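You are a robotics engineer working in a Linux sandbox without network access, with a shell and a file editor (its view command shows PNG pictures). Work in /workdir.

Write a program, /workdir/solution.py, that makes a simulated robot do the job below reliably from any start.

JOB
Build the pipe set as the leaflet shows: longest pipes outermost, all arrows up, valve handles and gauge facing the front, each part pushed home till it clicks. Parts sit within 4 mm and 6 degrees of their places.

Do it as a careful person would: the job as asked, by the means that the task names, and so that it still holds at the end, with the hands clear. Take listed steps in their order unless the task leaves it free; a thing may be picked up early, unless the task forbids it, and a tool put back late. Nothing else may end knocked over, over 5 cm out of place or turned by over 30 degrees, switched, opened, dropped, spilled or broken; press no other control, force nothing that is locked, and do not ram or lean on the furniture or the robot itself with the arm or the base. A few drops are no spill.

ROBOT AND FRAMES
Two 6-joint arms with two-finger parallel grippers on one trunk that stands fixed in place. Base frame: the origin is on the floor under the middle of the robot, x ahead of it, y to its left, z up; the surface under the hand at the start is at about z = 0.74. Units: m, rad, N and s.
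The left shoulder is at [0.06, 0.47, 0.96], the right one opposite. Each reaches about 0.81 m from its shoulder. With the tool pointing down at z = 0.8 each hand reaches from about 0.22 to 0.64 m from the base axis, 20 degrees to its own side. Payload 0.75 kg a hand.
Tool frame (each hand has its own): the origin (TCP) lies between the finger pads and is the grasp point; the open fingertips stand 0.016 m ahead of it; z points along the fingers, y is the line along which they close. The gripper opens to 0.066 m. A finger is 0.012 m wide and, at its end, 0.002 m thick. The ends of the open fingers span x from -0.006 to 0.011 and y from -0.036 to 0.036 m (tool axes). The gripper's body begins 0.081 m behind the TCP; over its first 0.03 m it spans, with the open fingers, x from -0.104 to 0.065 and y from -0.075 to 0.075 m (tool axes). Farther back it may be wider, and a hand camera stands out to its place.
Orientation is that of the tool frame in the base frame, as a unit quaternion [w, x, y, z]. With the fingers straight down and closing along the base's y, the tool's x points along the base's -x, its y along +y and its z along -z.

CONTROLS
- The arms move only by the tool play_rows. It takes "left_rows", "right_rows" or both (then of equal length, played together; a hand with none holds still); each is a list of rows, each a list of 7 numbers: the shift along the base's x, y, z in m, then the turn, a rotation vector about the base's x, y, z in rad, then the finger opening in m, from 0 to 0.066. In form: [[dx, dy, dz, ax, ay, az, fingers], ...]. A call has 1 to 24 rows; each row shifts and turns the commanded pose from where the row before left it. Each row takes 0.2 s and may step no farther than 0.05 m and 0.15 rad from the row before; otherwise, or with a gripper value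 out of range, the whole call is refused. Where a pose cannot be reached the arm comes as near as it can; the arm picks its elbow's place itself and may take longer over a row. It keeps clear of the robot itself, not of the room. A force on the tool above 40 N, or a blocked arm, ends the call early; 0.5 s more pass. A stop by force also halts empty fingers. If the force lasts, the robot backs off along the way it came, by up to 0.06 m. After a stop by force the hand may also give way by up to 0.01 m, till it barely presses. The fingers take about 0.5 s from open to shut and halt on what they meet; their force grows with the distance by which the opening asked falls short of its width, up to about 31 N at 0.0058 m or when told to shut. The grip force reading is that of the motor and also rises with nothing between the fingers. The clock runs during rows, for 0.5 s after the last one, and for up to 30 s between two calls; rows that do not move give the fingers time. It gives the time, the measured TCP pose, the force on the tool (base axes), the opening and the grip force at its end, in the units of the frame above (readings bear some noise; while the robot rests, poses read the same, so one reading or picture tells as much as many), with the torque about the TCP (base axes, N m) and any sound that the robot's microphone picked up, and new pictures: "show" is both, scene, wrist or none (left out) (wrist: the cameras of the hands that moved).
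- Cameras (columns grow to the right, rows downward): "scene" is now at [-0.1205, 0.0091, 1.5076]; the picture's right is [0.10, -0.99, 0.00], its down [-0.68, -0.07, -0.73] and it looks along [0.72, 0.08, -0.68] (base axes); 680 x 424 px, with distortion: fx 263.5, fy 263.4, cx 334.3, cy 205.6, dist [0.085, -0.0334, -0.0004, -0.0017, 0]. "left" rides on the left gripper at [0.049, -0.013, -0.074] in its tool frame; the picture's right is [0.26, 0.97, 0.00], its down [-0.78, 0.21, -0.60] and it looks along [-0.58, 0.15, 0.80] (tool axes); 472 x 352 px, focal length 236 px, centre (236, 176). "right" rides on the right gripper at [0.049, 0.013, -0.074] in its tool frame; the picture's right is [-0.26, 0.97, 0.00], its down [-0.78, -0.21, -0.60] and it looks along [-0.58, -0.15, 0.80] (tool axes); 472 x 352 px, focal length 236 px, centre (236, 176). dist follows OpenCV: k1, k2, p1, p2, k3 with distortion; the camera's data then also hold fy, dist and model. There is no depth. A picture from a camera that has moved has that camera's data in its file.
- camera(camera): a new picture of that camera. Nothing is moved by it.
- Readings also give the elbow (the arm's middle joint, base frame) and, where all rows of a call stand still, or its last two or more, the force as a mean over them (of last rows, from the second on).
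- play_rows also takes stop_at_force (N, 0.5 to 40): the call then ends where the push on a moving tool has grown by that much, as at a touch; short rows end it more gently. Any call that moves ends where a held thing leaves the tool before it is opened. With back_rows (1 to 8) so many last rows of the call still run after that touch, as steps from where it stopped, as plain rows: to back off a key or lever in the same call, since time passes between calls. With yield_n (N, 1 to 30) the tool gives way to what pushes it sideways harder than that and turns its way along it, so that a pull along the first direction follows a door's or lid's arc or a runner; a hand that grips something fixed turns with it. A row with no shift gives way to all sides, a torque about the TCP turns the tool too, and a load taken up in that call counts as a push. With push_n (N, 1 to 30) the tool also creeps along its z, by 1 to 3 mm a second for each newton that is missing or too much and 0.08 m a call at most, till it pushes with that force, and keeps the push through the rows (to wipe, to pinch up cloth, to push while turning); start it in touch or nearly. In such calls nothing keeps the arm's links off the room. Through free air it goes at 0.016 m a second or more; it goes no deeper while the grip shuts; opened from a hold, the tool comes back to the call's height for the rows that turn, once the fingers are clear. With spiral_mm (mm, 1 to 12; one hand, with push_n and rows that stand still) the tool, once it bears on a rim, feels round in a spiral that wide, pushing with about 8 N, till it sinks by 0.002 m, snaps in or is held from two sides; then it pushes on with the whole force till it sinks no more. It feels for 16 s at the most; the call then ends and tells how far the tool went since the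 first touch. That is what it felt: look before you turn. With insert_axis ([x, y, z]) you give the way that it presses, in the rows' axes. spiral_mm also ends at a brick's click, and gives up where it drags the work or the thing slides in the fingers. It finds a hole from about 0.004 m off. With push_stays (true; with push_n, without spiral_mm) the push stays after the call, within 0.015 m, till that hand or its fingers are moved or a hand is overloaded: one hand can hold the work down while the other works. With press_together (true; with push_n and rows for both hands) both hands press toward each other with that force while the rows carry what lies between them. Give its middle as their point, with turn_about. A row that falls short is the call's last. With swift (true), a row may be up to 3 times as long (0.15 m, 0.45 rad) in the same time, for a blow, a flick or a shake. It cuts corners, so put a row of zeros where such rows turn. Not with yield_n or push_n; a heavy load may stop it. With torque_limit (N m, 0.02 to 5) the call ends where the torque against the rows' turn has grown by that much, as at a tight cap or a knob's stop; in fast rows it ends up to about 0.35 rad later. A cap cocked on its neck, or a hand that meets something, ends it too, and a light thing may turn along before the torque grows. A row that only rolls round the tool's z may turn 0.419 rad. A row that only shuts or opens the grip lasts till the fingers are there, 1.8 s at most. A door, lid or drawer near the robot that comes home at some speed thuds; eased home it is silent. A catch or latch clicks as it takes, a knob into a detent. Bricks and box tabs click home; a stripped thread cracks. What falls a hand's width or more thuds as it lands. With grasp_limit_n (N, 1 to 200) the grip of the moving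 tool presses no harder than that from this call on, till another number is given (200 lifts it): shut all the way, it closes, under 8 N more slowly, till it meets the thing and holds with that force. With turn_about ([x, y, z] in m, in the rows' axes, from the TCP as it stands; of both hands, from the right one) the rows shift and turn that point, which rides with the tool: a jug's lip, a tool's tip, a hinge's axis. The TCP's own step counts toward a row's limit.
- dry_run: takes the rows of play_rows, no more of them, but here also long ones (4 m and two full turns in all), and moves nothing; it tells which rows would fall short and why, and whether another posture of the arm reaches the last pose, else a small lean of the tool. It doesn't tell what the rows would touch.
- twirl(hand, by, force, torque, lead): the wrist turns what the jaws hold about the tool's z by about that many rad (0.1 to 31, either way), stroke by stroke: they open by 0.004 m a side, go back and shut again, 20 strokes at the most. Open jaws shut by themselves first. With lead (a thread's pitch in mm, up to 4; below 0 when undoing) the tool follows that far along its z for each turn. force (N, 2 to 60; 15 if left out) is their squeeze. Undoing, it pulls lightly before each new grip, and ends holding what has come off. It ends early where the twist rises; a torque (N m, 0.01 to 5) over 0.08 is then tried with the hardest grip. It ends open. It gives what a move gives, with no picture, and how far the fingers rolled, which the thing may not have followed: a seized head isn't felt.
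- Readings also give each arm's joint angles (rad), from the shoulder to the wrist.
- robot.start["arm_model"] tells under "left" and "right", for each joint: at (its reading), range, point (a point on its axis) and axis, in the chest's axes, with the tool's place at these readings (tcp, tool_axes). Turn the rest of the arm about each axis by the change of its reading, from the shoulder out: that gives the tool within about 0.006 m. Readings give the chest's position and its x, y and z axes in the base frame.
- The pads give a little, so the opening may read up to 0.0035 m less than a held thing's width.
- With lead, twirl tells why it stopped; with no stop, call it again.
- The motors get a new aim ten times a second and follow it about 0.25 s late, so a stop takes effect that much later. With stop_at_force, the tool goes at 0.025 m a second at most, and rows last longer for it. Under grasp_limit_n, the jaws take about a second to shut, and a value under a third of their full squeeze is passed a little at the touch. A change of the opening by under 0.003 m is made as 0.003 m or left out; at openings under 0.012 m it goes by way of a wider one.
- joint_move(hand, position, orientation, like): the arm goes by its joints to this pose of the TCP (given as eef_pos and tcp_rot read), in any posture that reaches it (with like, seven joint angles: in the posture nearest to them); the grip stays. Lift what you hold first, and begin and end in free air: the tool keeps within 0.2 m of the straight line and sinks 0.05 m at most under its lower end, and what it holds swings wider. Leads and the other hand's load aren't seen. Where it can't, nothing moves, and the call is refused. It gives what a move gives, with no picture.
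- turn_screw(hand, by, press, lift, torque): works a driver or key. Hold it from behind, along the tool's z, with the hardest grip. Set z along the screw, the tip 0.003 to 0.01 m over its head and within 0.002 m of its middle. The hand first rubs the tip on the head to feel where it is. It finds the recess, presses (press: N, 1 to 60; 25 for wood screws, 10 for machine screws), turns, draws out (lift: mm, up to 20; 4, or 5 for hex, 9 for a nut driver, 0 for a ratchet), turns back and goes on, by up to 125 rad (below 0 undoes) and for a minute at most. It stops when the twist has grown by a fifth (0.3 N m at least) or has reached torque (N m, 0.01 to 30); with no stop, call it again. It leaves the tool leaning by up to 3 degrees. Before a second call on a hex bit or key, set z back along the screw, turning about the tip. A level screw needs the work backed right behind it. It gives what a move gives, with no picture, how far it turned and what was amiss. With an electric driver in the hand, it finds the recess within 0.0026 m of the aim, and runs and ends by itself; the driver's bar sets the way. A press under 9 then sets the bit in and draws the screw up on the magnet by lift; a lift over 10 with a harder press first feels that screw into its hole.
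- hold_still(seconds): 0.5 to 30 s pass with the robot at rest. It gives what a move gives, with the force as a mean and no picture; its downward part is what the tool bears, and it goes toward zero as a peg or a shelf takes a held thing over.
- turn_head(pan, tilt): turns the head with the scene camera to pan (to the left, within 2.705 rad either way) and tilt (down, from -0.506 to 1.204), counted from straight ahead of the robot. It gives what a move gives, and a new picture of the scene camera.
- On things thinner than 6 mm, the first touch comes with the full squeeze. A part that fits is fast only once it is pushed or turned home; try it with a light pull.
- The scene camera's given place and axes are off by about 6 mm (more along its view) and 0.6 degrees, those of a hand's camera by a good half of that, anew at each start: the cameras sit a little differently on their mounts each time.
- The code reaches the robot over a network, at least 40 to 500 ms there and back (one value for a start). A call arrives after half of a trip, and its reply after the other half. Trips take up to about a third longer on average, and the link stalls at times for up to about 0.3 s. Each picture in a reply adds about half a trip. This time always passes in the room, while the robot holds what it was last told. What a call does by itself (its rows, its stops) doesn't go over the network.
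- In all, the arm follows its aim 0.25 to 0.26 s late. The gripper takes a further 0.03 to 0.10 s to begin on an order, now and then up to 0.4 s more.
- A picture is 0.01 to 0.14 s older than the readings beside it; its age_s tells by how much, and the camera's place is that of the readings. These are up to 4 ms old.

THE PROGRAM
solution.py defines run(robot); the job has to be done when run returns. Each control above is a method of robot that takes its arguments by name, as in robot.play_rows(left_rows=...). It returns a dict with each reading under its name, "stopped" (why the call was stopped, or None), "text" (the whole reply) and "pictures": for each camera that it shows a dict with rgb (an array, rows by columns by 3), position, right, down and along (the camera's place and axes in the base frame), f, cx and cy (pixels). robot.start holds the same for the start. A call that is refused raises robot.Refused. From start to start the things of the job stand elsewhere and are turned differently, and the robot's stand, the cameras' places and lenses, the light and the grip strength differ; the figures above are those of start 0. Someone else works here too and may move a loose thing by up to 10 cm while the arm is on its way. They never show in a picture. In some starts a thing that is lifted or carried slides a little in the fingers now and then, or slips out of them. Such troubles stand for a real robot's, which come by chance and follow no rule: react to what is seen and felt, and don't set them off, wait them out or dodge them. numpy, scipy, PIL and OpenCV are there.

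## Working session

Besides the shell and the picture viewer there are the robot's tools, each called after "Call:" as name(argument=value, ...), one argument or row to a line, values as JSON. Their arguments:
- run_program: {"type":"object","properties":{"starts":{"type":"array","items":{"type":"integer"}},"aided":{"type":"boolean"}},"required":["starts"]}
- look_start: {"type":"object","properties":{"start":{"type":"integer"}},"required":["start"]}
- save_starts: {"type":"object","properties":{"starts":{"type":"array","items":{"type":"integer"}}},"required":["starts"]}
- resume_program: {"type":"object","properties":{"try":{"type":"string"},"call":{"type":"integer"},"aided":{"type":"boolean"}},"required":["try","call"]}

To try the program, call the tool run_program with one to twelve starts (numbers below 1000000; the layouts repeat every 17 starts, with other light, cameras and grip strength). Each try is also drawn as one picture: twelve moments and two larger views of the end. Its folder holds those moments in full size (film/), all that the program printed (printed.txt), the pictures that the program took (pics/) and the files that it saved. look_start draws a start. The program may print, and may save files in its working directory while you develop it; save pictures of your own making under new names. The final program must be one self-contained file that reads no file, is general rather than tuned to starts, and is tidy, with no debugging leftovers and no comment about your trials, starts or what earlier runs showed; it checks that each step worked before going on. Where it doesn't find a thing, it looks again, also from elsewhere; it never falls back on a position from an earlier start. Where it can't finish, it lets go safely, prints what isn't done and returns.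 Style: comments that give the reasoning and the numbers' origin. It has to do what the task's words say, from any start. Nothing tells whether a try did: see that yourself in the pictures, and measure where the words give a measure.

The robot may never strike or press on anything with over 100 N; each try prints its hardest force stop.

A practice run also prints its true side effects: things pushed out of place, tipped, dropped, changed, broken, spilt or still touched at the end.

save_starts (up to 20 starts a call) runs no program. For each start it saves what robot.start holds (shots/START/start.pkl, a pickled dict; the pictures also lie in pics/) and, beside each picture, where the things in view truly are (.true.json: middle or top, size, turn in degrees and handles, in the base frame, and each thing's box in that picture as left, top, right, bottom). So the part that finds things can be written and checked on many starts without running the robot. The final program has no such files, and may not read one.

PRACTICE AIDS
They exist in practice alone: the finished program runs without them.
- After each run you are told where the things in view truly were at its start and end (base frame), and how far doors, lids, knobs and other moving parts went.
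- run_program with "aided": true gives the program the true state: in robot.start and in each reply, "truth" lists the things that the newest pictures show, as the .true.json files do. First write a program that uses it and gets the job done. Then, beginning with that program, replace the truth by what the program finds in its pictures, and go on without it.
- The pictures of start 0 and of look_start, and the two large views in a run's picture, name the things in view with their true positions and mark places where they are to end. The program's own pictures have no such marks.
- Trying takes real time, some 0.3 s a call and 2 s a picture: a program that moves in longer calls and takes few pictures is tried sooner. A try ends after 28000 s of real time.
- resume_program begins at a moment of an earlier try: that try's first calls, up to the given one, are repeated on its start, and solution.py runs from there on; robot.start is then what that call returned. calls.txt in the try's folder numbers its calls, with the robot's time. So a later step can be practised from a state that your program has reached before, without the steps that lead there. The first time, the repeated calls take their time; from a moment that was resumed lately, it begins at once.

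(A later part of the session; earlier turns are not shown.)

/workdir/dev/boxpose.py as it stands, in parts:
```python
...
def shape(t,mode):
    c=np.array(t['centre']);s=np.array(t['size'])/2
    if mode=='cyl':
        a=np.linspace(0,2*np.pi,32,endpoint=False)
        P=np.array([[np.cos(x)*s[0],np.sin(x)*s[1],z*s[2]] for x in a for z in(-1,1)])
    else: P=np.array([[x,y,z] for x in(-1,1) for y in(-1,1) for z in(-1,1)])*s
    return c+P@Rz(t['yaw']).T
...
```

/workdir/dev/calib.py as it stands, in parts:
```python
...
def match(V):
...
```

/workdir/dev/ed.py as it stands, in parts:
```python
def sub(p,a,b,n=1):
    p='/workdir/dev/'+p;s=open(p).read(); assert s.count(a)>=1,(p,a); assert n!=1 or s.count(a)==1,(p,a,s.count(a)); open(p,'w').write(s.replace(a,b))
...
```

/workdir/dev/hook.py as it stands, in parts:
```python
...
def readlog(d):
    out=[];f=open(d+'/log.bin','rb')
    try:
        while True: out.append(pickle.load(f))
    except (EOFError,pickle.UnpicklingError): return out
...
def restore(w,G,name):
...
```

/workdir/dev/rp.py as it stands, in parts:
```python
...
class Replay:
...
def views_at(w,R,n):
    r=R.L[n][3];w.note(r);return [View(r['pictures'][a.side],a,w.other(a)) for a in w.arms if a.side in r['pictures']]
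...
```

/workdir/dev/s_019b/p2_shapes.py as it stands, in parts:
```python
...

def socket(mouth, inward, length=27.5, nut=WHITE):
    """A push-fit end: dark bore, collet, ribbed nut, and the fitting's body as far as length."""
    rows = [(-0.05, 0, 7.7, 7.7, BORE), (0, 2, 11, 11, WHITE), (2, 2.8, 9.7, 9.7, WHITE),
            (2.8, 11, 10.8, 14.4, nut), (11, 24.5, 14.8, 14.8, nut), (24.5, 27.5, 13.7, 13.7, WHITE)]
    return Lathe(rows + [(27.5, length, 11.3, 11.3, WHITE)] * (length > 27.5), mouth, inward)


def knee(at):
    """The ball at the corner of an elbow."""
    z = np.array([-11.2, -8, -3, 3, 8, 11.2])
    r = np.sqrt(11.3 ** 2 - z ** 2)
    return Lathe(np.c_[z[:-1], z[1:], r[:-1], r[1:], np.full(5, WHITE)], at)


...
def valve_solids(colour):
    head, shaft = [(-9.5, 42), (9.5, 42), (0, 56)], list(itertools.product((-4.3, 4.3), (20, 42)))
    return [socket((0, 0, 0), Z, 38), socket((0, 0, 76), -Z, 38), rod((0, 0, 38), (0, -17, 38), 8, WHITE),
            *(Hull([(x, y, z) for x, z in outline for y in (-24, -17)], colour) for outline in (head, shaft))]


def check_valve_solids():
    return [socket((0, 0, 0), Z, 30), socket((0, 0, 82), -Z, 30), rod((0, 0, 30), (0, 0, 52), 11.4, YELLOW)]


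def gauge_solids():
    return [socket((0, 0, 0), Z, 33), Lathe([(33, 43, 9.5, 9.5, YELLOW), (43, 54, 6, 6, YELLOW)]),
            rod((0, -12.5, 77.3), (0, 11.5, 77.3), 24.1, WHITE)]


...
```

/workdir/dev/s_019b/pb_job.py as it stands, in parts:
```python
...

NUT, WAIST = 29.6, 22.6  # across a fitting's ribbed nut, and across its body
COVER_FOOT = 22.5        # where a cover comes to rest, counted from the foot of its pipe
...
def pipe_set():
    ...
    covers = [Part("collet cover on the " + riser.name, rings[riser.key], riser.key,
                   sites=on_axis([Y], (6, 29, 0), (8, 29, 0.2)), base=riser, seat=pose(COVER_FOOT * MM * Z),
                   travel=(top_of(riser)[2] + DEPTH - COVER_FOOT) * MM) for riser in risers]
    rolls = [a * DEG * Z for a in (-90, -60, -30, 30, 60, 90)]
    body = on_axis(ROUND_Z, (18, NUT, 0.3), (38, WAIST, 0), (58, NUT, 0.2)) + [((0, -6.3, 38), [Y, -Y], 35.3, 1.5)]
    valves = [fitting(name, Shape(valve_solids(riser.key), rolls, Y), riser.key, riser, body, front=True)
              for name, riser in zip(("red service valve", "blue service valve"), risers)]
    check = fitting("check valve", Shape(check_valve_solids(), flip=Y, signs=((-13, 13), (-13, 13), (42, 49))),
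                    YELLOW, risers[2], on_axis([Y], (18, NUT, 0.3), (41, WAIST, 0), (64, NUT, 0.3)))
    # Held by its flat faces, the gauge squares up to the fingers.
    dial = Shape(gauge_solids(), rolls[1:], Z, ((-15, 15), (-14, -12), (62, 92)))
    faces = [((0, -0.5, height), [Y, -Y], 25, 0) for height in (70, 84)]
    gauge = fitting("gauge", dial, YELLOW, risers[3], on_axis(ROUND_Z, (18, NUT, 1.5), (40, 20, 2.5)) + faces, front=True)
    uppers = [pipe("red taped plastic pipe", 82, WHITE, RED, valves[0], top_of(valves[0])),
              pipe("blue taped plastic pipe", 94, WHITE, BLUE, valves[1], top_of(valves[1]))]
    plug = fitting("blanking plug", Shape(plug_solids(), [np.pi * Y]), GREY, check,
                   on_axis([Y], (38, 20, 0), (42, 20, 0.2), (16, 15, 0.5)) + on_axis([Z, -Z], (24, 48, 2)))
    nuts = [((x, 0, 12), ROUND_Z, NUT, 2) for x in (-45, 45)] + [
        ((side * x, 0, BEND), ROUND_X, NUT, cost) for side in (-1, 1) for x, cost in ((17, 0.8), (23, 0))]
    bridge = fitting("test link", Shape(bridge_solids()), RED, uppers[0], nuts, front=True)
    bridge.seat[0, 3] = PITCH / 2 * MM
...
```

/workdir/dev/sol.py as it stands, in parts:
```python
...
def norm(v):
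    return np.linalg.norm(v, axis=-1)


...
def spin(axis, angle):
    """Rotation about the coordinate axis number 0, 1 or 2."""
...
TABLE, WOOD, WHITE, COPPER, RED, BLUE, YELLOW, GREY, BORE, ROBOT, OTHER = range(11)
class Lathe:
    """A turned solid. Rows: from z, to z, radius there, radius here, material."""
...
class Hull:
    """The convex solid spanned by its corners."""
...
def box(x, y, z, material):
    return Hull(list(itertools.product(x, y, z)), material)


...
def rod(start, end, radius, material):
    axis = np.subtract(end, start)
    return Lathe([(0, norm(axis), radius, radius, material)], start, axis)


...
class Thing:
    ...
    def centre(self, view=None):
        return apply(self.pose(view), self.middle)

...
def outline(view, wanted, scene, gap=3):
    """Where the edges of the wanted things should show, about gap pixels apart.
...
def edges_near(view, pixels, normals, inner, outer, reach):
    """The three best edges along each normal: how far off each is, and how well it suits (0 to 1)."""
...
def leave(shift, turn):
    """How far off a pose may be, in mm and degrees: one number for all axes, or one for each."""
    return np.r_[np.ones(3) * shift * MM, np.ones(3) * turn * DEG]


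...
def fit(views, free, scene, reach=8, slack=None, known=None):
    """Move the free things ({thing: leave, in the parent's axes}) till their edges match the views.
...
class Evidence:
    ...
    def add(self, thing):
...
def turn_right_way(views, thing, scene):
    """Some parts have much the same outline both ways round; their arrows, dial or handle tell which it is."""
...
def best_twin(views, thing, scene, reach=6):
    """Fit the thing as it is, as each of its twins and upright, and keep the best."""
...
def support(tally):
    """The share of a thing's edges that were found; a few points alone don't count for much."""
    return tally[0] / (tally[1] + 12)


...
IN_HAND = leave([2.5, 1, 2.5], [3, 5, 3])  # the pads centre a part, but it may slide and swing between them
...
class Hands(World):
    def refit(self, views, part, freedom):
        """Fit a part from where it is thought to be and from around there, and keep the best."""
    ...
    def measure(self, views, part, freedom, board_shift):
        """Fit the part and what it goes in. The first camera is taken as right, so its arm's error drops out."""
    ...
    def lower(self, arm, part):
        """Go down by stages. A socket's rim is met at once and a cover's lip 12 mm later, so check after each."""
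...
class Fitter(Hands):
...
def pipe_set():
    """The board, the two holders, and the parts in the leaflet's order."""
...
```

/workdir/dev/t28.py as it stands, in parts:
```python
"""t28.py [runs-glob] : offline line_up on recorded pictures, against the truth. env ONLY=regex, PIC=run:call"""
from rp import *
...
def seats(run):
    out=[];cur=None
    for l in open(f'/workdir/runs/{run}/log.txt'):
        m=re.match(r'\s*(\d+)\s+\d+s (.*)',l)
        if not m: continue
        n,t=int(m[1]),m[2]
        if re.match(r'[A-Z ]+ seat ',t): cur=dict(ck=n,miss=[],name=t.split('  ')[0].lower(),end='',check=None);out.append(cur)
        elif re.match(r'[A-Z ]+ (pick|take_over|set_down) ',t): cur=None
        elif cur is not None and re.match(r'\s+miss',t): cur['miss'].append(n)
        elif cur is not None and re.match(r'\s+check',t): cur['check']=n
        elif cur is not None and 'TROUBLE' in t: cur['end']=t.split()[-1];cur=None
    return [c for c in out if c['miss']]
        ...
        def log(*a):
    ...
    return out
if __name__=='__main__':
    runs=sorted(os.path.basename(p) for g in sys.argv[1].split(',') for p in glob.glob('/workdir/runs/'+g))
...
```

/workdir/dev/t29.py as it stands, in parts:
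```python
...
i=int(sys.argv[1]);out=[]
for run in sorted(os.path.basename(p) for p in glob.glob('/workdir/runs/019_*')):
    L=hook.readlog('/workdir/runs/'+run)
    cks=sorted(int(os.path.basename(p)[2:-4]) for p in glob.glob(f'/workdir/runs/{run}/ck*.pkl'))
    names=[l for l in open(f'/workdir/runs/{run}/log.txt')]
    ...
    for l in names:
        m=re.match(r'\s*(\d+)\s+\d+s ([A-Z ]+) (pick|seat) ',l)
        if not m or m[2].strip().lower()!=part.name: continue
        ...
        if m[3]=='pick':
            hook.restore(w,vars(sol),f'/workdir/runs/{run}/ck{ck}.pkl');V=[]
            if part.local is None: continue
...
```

View /workdir/v/a.png

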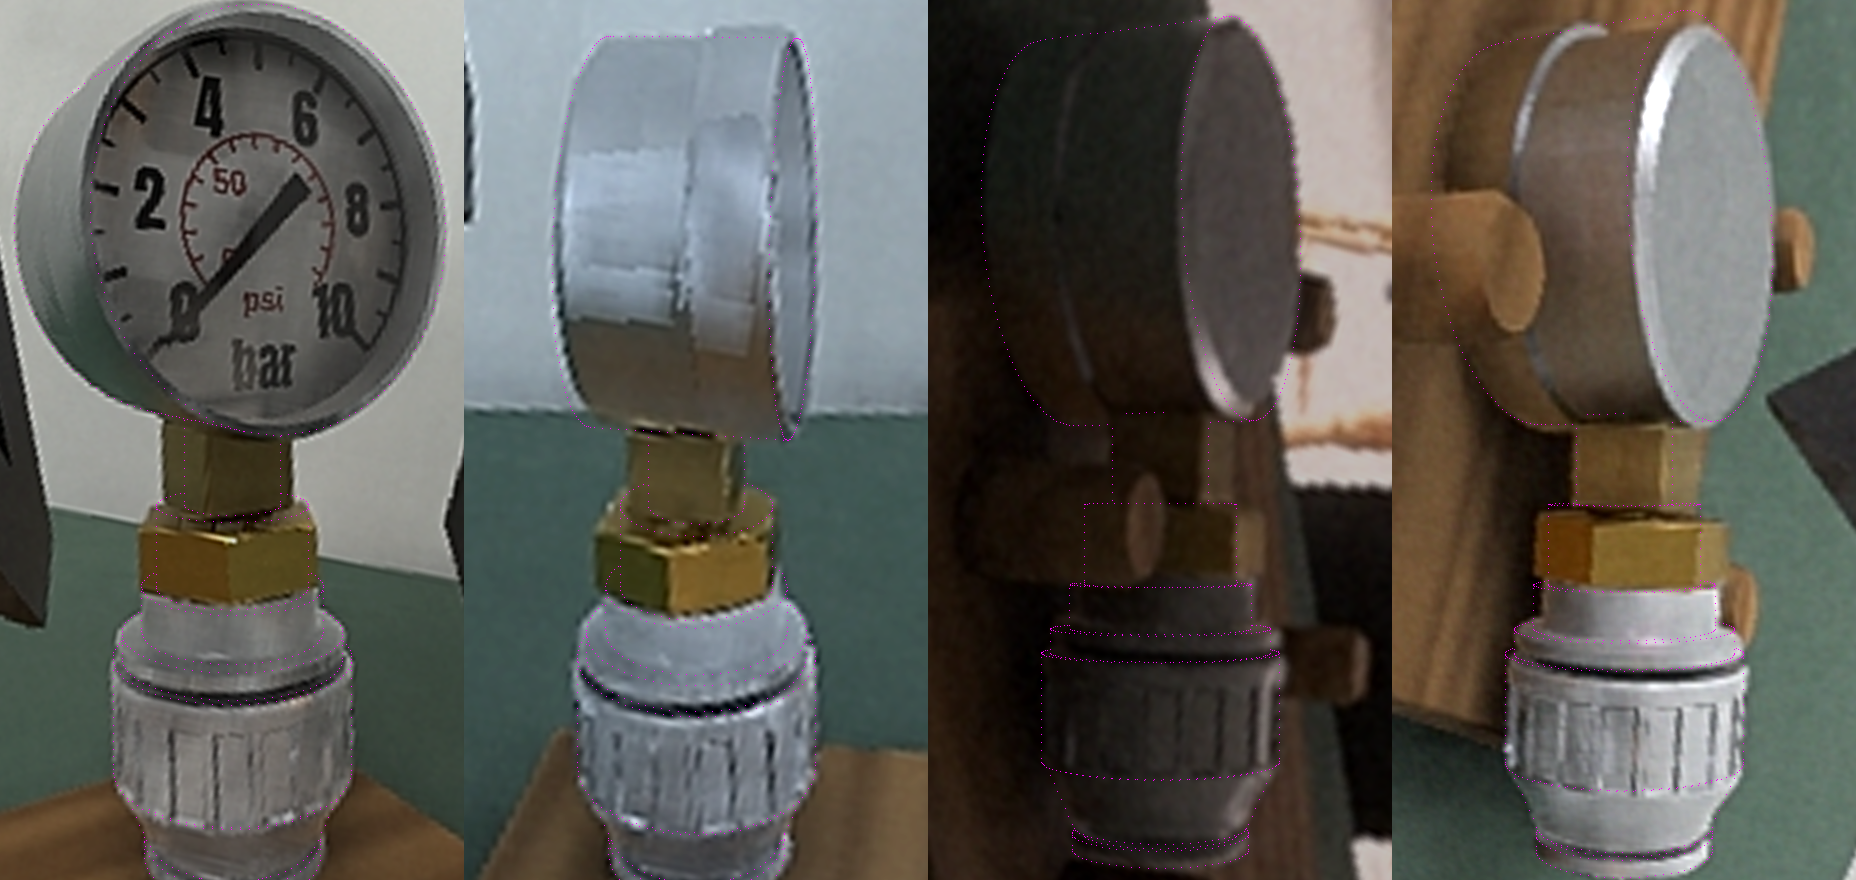

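```bash
cd /workdir/dev; K=8 python3 t30.py 10 0,3,6,12,27,30; cp ../v/a.png ../v/b.png; python3 t29.py 8 | head -12
```

```text
0 19 d 137 az -11 el 15 0.71 | 1 19 d 194 az 55 el 12 0.71 | 2 19 d 140 az 8 el 28 0.71
3 20 d 152 az 112 el 3 0.66 | 4 20 d 144 az 168 el 3 0.66 | 5 20 d 135 az 175 el -16 0.66
6 24 d 137 az 78 el -4 0.74 | 7 24 d 142 az 33 el -24 0.74 | 8 24 d 143 az 76 el -52 0.74
9 25 d 142 az 104 el 10 0.67 | 10 25 d 136 az 37 el 29 0.67 | 11 25 d 140 az 38 el 43 0.67
12 26 d 137 az 85 el -8 0.75 | 13 26 d 138 az 47 el -11 0.75 | 14 26 d 151 az 80 el -39 0.75
15 27 d 149 az -11 el 14 0.69 | 16 27 d 166 az 84 el 20 0.69 | 17 27 d 129 az -8 el 10 0.69
18 27 d 160 az -11 el 14 0.69 | 19 27 d 163 az 100 el 13 0.69 | 20 27 d 138 az 24 el 44 0.69
21 28 d 132 az 5 el 10 0.72 | 22 28 d 143 az -61 el 11 0.72 | 23 28 d 137 az 25 el 28 0.72
24 29 d 134 az 76 el -2 0.74 | 25 29 d 150 az 123 el -10 0.74 | 26 29 d 134 az 114 el -32 0.74
27 29 d 114 az 26 el 39 0.12 | 28 29 d 112 az -141 el 35 0.12 | 29 29 d 130 az -36 el 39 0.12
```

View /workdir/v/b.png

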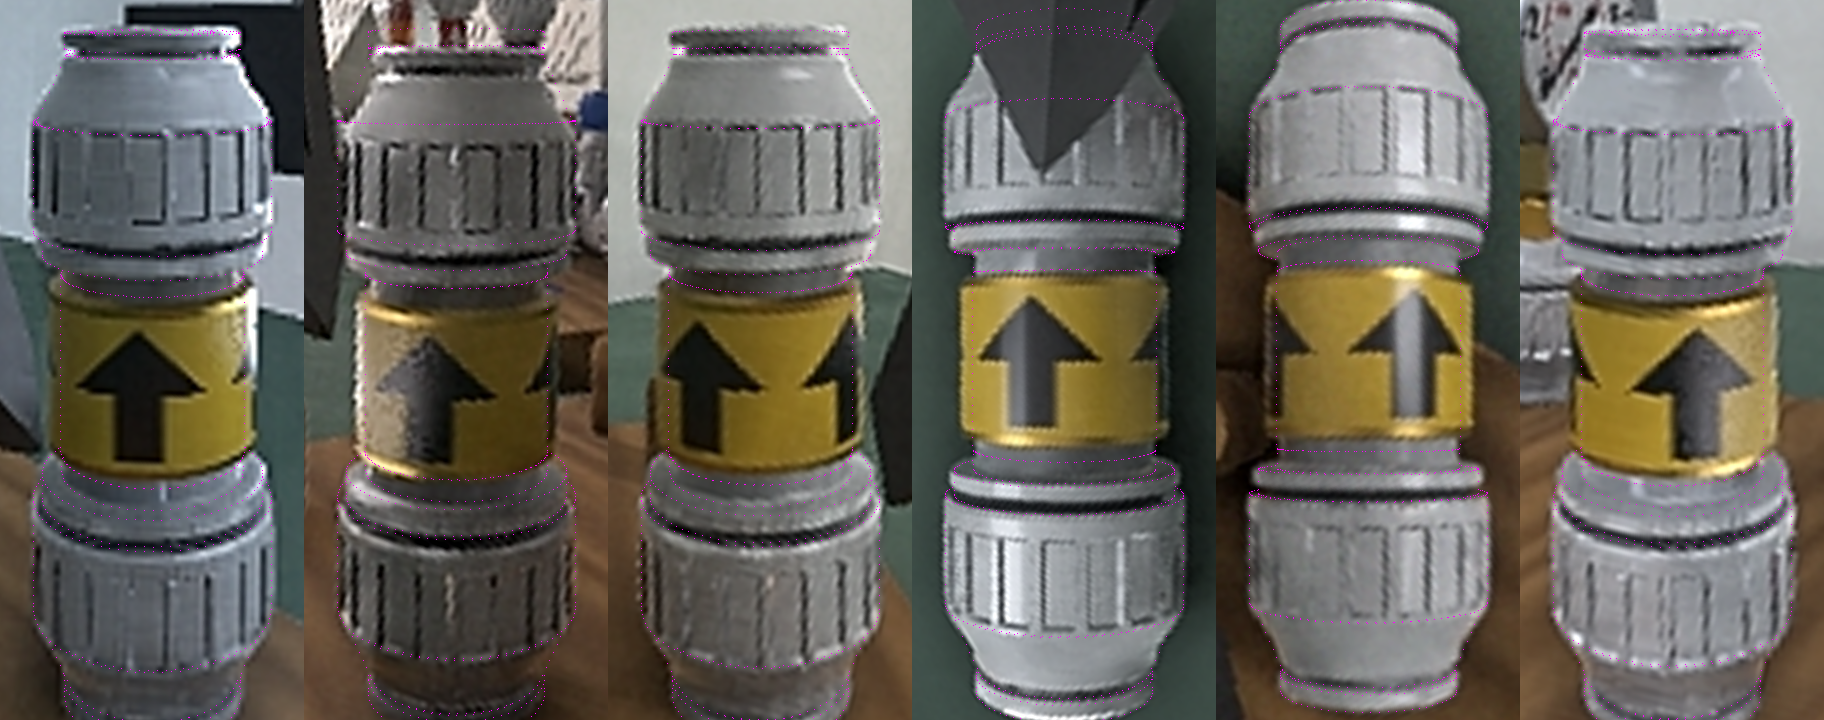

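```bash
cd /workdir/dev; cat > t31.py <<'E'
"""t31.py: tune shape parameters on inspect and line-up views"""
from t28 import *
def gather(i):
    out=[]
    for run in sorted(os.path.basename(p) for p in glob.glob('/workdir/runs/019_*')):
        L=hook.readlog('/workdir/runs/'+run)
        cks=sorted(int(os.path.basename(p)[2:-4]) for p in glob.glob(f'/workdir/runs/{run}/ck*.pkl'))
        R=Replay(L,0,10**6);name=pipe_set()[2][i].name;done=set()
        for l in open(f'/workdir/runs/{run}/log.txt'):
            m=re.match(r'\s*(\d+)\s+\d+s ([A-Z ]+) (pick|seat) ',l)
            if not m or m[2].strip().lower()!=name or m[3] in done: continue
            n=int(m[1]);ck=max(c for c in cks if c<=n);w=Fitter(R);part=w.parts[i];done.add(m[3])
            hook.restore(w,vars(sol),f'/workdir/runs/{run}/ck{ck}.pkl');V=[]
            if part.local is None: continue
            if m[3]=='pick':
                for k in range(ck+1,n+5):
                    if L[k][3].get('pictures'): V+=views_at(w,R,k)
                V=V[-3:]
                if len(V)<2: continue
                best_twin(V,part,w.scene,8);turn_right_way(V,part,w.scene);free={part:leave(2,3)};sl={v:leave(1,.2) for v in V}
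            else:
                k=[k for k in range(n,n+12) if L[k][3].get('pictures')][0];V=views_at(w,R,k);V.sort(key=lambda v:v.arm is not part.parent)
                w.refit(V[:1],part,IN_HAND);w.measure(V,part,IN_HAND,3);w.refit(V,part,IN_HAND);free={part:IN_HAND};sl={v:leave(1,.2)*(v is not V[0]) for v in V}
            t=fit(V,free,w.scene,4,slack=sl)[part]
            if support(t)>.45: out.append((V,part,[t for t in w.scene if norm(t.centre()-part.centre())<t.shape.radius+.15],free,sl))
        del L,R
    return out
def sock(P,mouth,inward,length,nut=WHITE):
    rows=[(-.05,0,7.7,7.7,BORE),(0,P['zc'],P['rc'],P['rc'],WHITE),(P['zc'],2.8,9.7,9.7,WHITE),(2.8,P['z1'],P['r0'],P['r1'],nut),(P['z1'],P['z2'],P['rn'],P['rn'],nut),(P['z2'],P['z3'],P['rk'],P['rk'],WHITE),(P['z3'],length,P['rb'],P['rb'],WHITE)]
    return Lathe(rows,mouth,inward)
S=dict(zc=2,rc=11,z1=11,r0=10.8,r1=14.4,z2=24.5,rn=14.8,z3=27.5,rk=14.1,rb=11.1)
def check(P): return [sock(P,(0,0,0),Z,P['b0']),sock(P,(0,0,P['len']),-Z,P['len']-P['b1']),rod((0,0,P['b0']),(0,0,P['b1']),P['br'],YELLOW)]
def gauge(P):
    c=P['c'];n=P['n']
    return [sock(P,(0,0,0),Z,P['h0']),Hull([(*p[:2],z) for p in P['hr']*spin(2,np.arange(6)*np.pi/3)[...,0] for z in (P['h0'],P['h1'])],YELLOW),box((-n,n),(-n,n),(P['h1'],54),YELLOW),
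      Lathe([(P['y0'],P['y1'],P['R0'],P['R0'],WHITE),(P['y1'],P['y2'],P['R1'],P['R1'],WHITE),(P['y2'],P['y3'],P['R1'],P['R2'],WHITE)],(0,0,c),Y)]
def valve(P,colour=RED):
    head,shaft=[(-P['hw'],P['hz']),(P['hw'],P['hz']),(0,P['tip'])],list(itertools.product((-P['sw'],P['sw']),(P['sz'],P['hz'])))
    return [sock(P,(0,0,0),Z,38),sock(P,(0,0,P['len']),-Z,P['len']-38),rod((0,0,38),(0,P['y1'],38),P['sr'],WHITE),*(Hull([(x,y,z) for x,z in o for y in (P['y0'],P['y1'])],colour) for o in (head,shaft))]
M={10:(check,dict(b0=31,b1=51,br=12.5,len=82)),11:(gauge,dict(h0=33,h1=41,hr=12,n=6,c=77.3,y0=-12.5,y1=-3,y2=10.3,y3=11.5,R0=24.4,R1=23.5,R2=22.3)),8:(valve,dict(hw=9.5,hz=42,tip=56,sw=4.3,sz=20,len=76,y0=-24,y1=-17,sr=8))}
def resid(D,solids):
    out=[]
    for V,part,scene,free,sl in D:
        part.shape.solids=solids
        for v in V:
            P,u,n,a,b,o=outline(v,[part],scene,1.5)
            if len(P):
                off,su=edges_near(v,u,n,a,b,3);sh=(su*np.exp(-.5*(off/.8)**2)).sum(1);out.append((sh/(sh+.15))[a!=b])
    return np.concatenate(out).mean()
def tune(i):
    D=gather(i);f,P=M[i];P={**S,**P};print(i,len(D),'sets',flush=True)
    for it in range(3):
        for V,part,scene,free,sl in D: part.shape.solids=f(P);fit(V,free,scene,4,slack=sl)
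        for k in P:
            if k in ('zc','z2') or k in S and i!=10 and k not in('rn','rb'): continue
            d=np.array([-.5,0,.5]);s=[resid(D,f({**P,k:P[k]+x})) for x in d];c=np.polyfit(d,s,2)
            P[k]+=np.clip(-c[1]/2/c[0],-.5,.5) if c[0]<0 else .4*np.sign(c[1])
        print(i,round(resid(D,f(P)),3),{k:round(float(x),1) for k,x in P.items()},flush=True)
if __name__=='__main__': mp.Pool(2).map(tune,[10,11,8],1)
E
time OMP_NUM_THREADS=1 python3 t31.py 2>&1 | tail -20
```

```text
10 16 sets
11 14 sets
11 0.644 {'zc': 2.0, 'rc': 11.0, 'z1': 11.0, 'r0': 10.8, 'r1': 14.4, 'z2': 24.5, 'rn': 14.7, 'z3': 27.5, 'rk': 14.1, 'rb': 10.6, 'h0': 33.5, 'h1': 41.5, 'hr': 11.9, 'n': 6.1, 'c': 77.2, 'y0': -12.5, 'y1': -3.2, 'y2': 10.0, 'y3': 11.5, 'R0': 24.5, 'R1': 23.5, 'R2': 22.2}
10 0.613 {'zc': 2.0, 'rc': 11.0, 'z1': 10.5, 'r0': 10.5, 'r1': 14.6, 'z2': 24.5, 'rn': 14.7, 'z3': 27.3, 'rk': 14.2, 'rb': 11.2, 'b0': 31.2, 'b1': 50.8, 'br': 12.6, 'len': 82.0}
11 0.648 {'zc': 2.0, 'rc': 11.0, 'z1': 11.0, 'r0': 10.8, 'r1': 14.4, 'z2': 24.5, 'rn': 14.7, 'z3': 27.5, 'rk': 14.1, 'rb': 10.7, 'h0': 33.9, 'h1': 41.2, 'hr': 12.0, 'n': 6.1, 'c': 77.2, 'y0': -12.5, 'y1': -3.3, 'y2': 9.8, 'y3': 11.5, 'R0': 24.5, 'R1': 23.5, 'R2': 22.2}
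10 0.615 {'zc': 2.0, 'rc': 11.0, 'z1': 10.6, 'r0': 10.3, 'r1': 14.5, 'z2': 24.5, 'rn': 14.7, 'z3': 27.3, 'rk': 14.2, 'rb': 11.0, 'b0': 31.3, 'b1': 50.7, 'br': 12.6, 'len': 82.0}
11 0.653 {'zc': 2.0, 'rc': 11.0, 'z1': 11.0, 'r0': 10.8, 'r1': 14.4, 'z2': 24.5, 'rn': 14.7, 'z3': 27.5, 'rk': 14.1, 'rb': 10.8, 'h0': 34.0, 'h1': 41.4, 'hr': 12.1, 'n': 6.1, 'c': 77.1, 'y0': -12.5, 'y1': -3.4, 'y2': 9.6, 'y3': 11.4, 'R0': 24.5, 'R1': 23.6, 'R2': 22.1}
10 0.613 {'zc': 2.0, 'rc': 10.9, 'z1': 10.6, 'r0': 10.3, 'r1': 14.4, 'z2': 24.5, 'rn': 14.7, 'z3': 27.3, 'rk': 14.2, 'rb': 10.8, 'b0': 31.4, 'b1': 50.7, 'br': 12.6, 'len': 81.9}
8 16 sets
8 0.632 {'zc': 2.0, 'rc': 11.0, 'z1': 11.0, 'r0': 10.8, 'r1': 14.4, 'z2': 24.5, 'rn': 14.7, 'z3': 27.5, 'rk': 14.1, 'rb': 11.1, 'hw': 9.9, 'hz': 41.9, 'tip': 56.3, 'sw': 4.4, 'sz': 20.5, 'len': 75.9, 'y0': -24.0, 'y1': -16.5, 'sr': 7.7}
8 0.641 {'zc': 2.0, 'rc': 11.0, 'z1': 11.0, 'r0': 10.8, 'r1': 14.4, 'z2': 24.5, 'rn': 14.7, 'z3': 27.5, 'rk': 14.1, 'rb': 11.1, 'hw': 9.8, 'hz': 41.9, 'tip': 56.4, 'sw': 4.3, 'sz': 20.9, 'len': 75.9, 'y0': -24.0, 'y1': -16.4, 'sr': 7.6}
8 0.641 {'zc': 2.0, 'rc': 11.0, 'z1': 11.0, 'r0': 10.8, 'r1': 14.4, 'z2': 24.5, 'rn': 14.7, 'z3': 27.5, 'rk': 14.1, 'rb': 11.1, 'hw': 9.7, 'hz': 42.0, 'tip': 56.4, 'sw': 4.3, 'sz': 21.0, 'len': 75.9, 'y0': -23.9, 'y1': -16.3, 'sr': 7.6}
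real	2m40.817s
user	3m51.735s
sys	0m1.310s
```

```bash
cd /workdir/dev; python3 - <<'E'
from ed import sub,cut
f='s/p2_shapes.py'
sub(f,'''def socket(mouth, inward, length=27.5, nut=WHITE):
    """A push-fit end: dark bore, collet, ribbed nut, and the fitting's body as far as length."""
    rows = [(-0.05, 0, 7.7, 7.7, BORE), (0, 2, 11, 11, WHITE), (2, 2.8, 9.7, 9.7, WHITE),
            (2.8, 11, 10.8, 14.4, nut), (11, 24.5, 14.8, 14.8, nut), (24.5, 27.5, 13.7, 13.7, WHITE)]
    return Lathe(rows + [(27.5, length, 11.3, 11.3, WHITE)] * (length > 27.5), mouth, inward)
''','''def socket(mouth, inward, length, nut=WHITE):
    """A push-fit end: dark bore, collet, ribbed nut, collar, and the fitting's body as far as length."""
    return Lathe([(-0.05, 0, 7.7, 7.7, BORE), (0, 2, 11, 11, WHITE), (2, 2.8, 9.7, 9.7, WHITE),
                  (2.8, 10.6, 10.4, 14.4, nut), (10.6, 24.5, 14.7, 14.7, nut), (24.5, 27.3, 14.2, 14.2, WHITE),
                  (27.3, length, 11, 11, WHITE)], mouth, inward)
''')
sub(f,'''    z = np.array([-11.2, -8, -3, 3, 8, 11.2])
    r = np.sqrt(11.3 ** 2 - z ** 2)''','''    z = np.array([-10.9, -8, -3, 3, 8, 10.9])
    r = np.sqrt(11 ** 2 - z ** 2)''')
sub(f,'''    head, shaft = [(-9.5, 42), (9.5, 42), (0, 56)], list(itertools.product((-4.3, 4.3), (20, 42)))
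    return [socket((0, 0, 0), Z, 38), socket((0, 0, 76), -Z, 38), rod((0, 0, 38), (0, -17, 38), 8, WHITE),
            *(Hull([(x, y, z) for x, z in outline for y in (-24, -17)], colour) for outline in (head, shaft))]''',
'''    head, shaft = [(-9.7, 42), (9.7, 42), (0, 56.4)], list(itertools.product((-4.3, 4.3), (21, 42)))
    return [socket((0, 0, 0), Z, 38), socket((0, 0, 76), -Z, 38), rod((0, 0, 38), (0, -16.4, 38), 7.6, WHITE),
            *(Hull([(x, y, z) for x, z in outline for y in (-24, -16.4)], colour) for outline in (head, shaft))]''')
sub(f,'''    return [socket((0, 0, 0), Z, 30), socket((0, 0, 82), -Z, 30), rod((0, 0, 30), (0, 0, 52), 11.4, YELLOW)]''',
'''    return [socket((0, 0, 0), Z, 31.3), socket((0, 0, 82), -Z, 31.3), rod((0, 0, 31.3), (0, 0, 50.7), 12.6, YELLOW)]''')
sub(f,'''    return [socket((0, 0, 0), Z, 33), Lathe([(33, 43, 9.5, 9.5, YELLOW), (43, 54, 6, 6, YELLOW)]),
            rod((0, -12.5, 77.3), (0, 11.5, 77.3), 24.1, WHITE)]''',
'''    corners = 12 * spin(2, np.arange(6) * np.pi / 3)[..., 0]
    case = [(-12.5, -3.4, 24.5, 24.5, WHITE), (-3.4, 9.6, 23.6, 23.6, WHITE), (9.6, 11.4, 23.6, 22.1, WHITE)]
    return [socket((0, 0, 0), Z, 34), Hull([*(corners + 34 * Z), *(corners + 41.4 * Z)], YELLOW),
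            box((-6.1, 6.1), (-6.1, 6.1), (41.4, 54), YELLOW), Lathe(case, (0, 0, 77.1), Y)]''')
f='s/pb_job.py'
sub(f,"NUT, WAIST = 29.6, 22.6","NUT, WAIST = 29.4, 22")
sub(f,"(41, WAIST, 0)","(41, 25.2, 0)")
sub(f,"(40, 20, 2.5)","(38, 22, 2.5)")
E
python3 build.py; time OMP_NUM_THREADS=1 python3 t28.py '019_*' 2>&1 | tail -50
```

```text
2392 lines
019_start26 790 the gauge is held another way than planned
 0 red taped copper pipe  n 10 lat med 0.7 max 1.4 >2: 0  z 0.0±0.0 tilt 0.1±0.7 yaw 0.0±0.0 max 0.0
 1 blue taped copper pipe n 10 lat med 0.9 max 1.3 >2: 0  z 0.0±0.0 tilt 0.1±0.5 yaw 0.0±0.0 max 0.0
 2 long copper pipe       n 10 lat med 0.8 max 3.5 >2: 3  z 0.0±0.0 tilt -0.7±0.8 yaw 0.0±0.0 max 0.0
 3 long plastic pipe      n 11 lat med 1.2 max 3.4 >2: 1  z 0.0±0.0 tilt 0.7±0.6 yaw 0.0±0.0 max 0.0
 4 red collet cover       n 11 lat med 0.6 max 1.4 >2: 0  z -1.6±0.5 tilt -1.2±1.3 yaw 0.0±0.0 max 0.0
 5 blue collet cover      n 10 lat med 0.7 max 1.0 >2: 0  z -1.9±0.7 tilt -0.4±0.8 yaw 0.0±0.0 max 0.0
 6 red collet cover       n  9 lat med 0.6 max 1.8 >2: 0  z -1.4±0.7 tilt -0.2±0.8 yaw 0.0±0.0 max 0.0
 7 blue collet cover      n 16 lat med 0.5 max 1.2 >2: 0  z -1.5±0.7 tilt -0.1±0.9 yaw 0.0±0.0 max 0.0
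 8 red service valve      n 11 lat med 0.6 max 1.2 >2: 0  z -0.3±0.7 tilt 0.1±0.4 yaw -0.5±0.6 max 1.3
 9 blue service valve     n 11 lat med 0.5 max 1.2 >2: 0  z -0.3±0.7 tilt -0.1±0.4 yaw 0.1±0.6 max 0.9
10 check valve            n 18 lat med 0.5 max 1.9 >2: 0  z -0.4±0.5 tilt 0.1±0.4 yaw 0.0±0.0 max 0.0
11 push-on gauge          n 10 lat med 1.6 max 14.0 >2: 2  z 0.9±3.1 tilt -0.8±1.0 yaw -1.1±1.4 max 2.7
12 red taped plastic pipe n  8 lat med 0.6 max 1.7 >2: 0  z 1.3±0.6 tilt -0.7±0.7 yaw 0.0±0.0 max 0.0
13 blue taped plastic pip n  8 lat med 2.5 max 3.1 >2: 5  z 0.8±0.7 tilt 0.5±2.5 yaw 0.0±0.0 max 0.0
14 grey blanking plug     n  8 lat med 0.7 max 1.5 >2: 0  z 0.6±0.7 tilt -0.5±0.9 yaw 0.0±0.0 max 0.0
19 134 140 long copper pipe  cams 2 [2.2 1.8 0. ] tilt -1.2 yaw 0.0
19 249 258 blue collet cover  cams 2 [-0.2  0.6 -1.6] tilt -2.6 yaw 0.0
20 237 242 red collet cover  cams 2 [-0.7 -0.8 -0.4] tilt -2.5 yaw 0.0
20 560 565 push-on gauge  cams 2 [-0.4 -1.8  0.7] tilt -1.9 yaw -2.6
20 625 635 blue taped plastic pipe arm cams 2 [ 1.2 -2.6  0.6] tilt -0.7 yaw 0.0
24 632 638 push-on gauge  cams 2 [-2.6  0.2  0.3] tilt -1.3 yaw -0.2
24 695 703 blue taped plastic pipe  cams 2 [ 2.  -2.4 -0.7] tilt 2.4 yaw 0.0
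25 191 208 long plastic pipe  cams 2 [2.4 2.4 0. ] tilt 0.7 yaw 0.0
25 611 617 blue taped plastic pipe  cams 2 [ 2.4 -1.1  0.2] tilt -3.4 yaw 0.0
26 790 795 push-on gauge  cams 2 [9.9 9.9 9.9] tilt 0.0 yaw 0.0
27 93 101 long copper pipe  cams 2 [2.4 0.5 0. ] tilt -1.8 yaw 0.0
27 404 409 push-on gauge  cams 2 [-0.8 -1.2  0.6] tilt -1.7 yaw -2.7
27 462 469 blue taped plastic pipe  cams 2 [ 2.3 -0.   0.5] tilt 5.6 yaw 0.0
29 103 113 long copper pipe  cams 2 [3.1 1.6 0. ] tilt -1.7 yaw 0.0
29 165 177 red collet cover  cams 2 [-0.3  0.2 -1.8] tilt -3.7 yaw 0.0
29 635 643 blue taped plastic pipe  cams 2 [ 2.1 -2.1  0.7] tilt 1.1 yaw 0.0
real	1m42.834s
user	3m20.064s
sys	0m2.286s
```

```bash
cd /workdir/dev; S=400 PIC=27:469,24:703,25:617,29:113,27:101,25:208 python3 t28.py '019_*' 2>&1 | tail
```

```text
019_start24 703 [ 2.  -2.4 -0.7] tilt est 3.4 true 1 dyaw 0
019_start25 208 [2.4 2.4 0. ] tilt est 0.7 true 0 dyaw 0
019_start25 617 [ 2.4 -1.1  0.2] tilt est 0.6 true 4 dyaw 0
019_start27 101 [2.4 0.5 0. ] tilt est 0.2 true 2 dyaw 0
019_start27 469 [ 2.3 -0.   0.5] tilt est 5.6 true 0 dyaw 0
019_start29 113 [3.1 1.6 0. ] tilt est 0.3 true 2 dyaw 0
```

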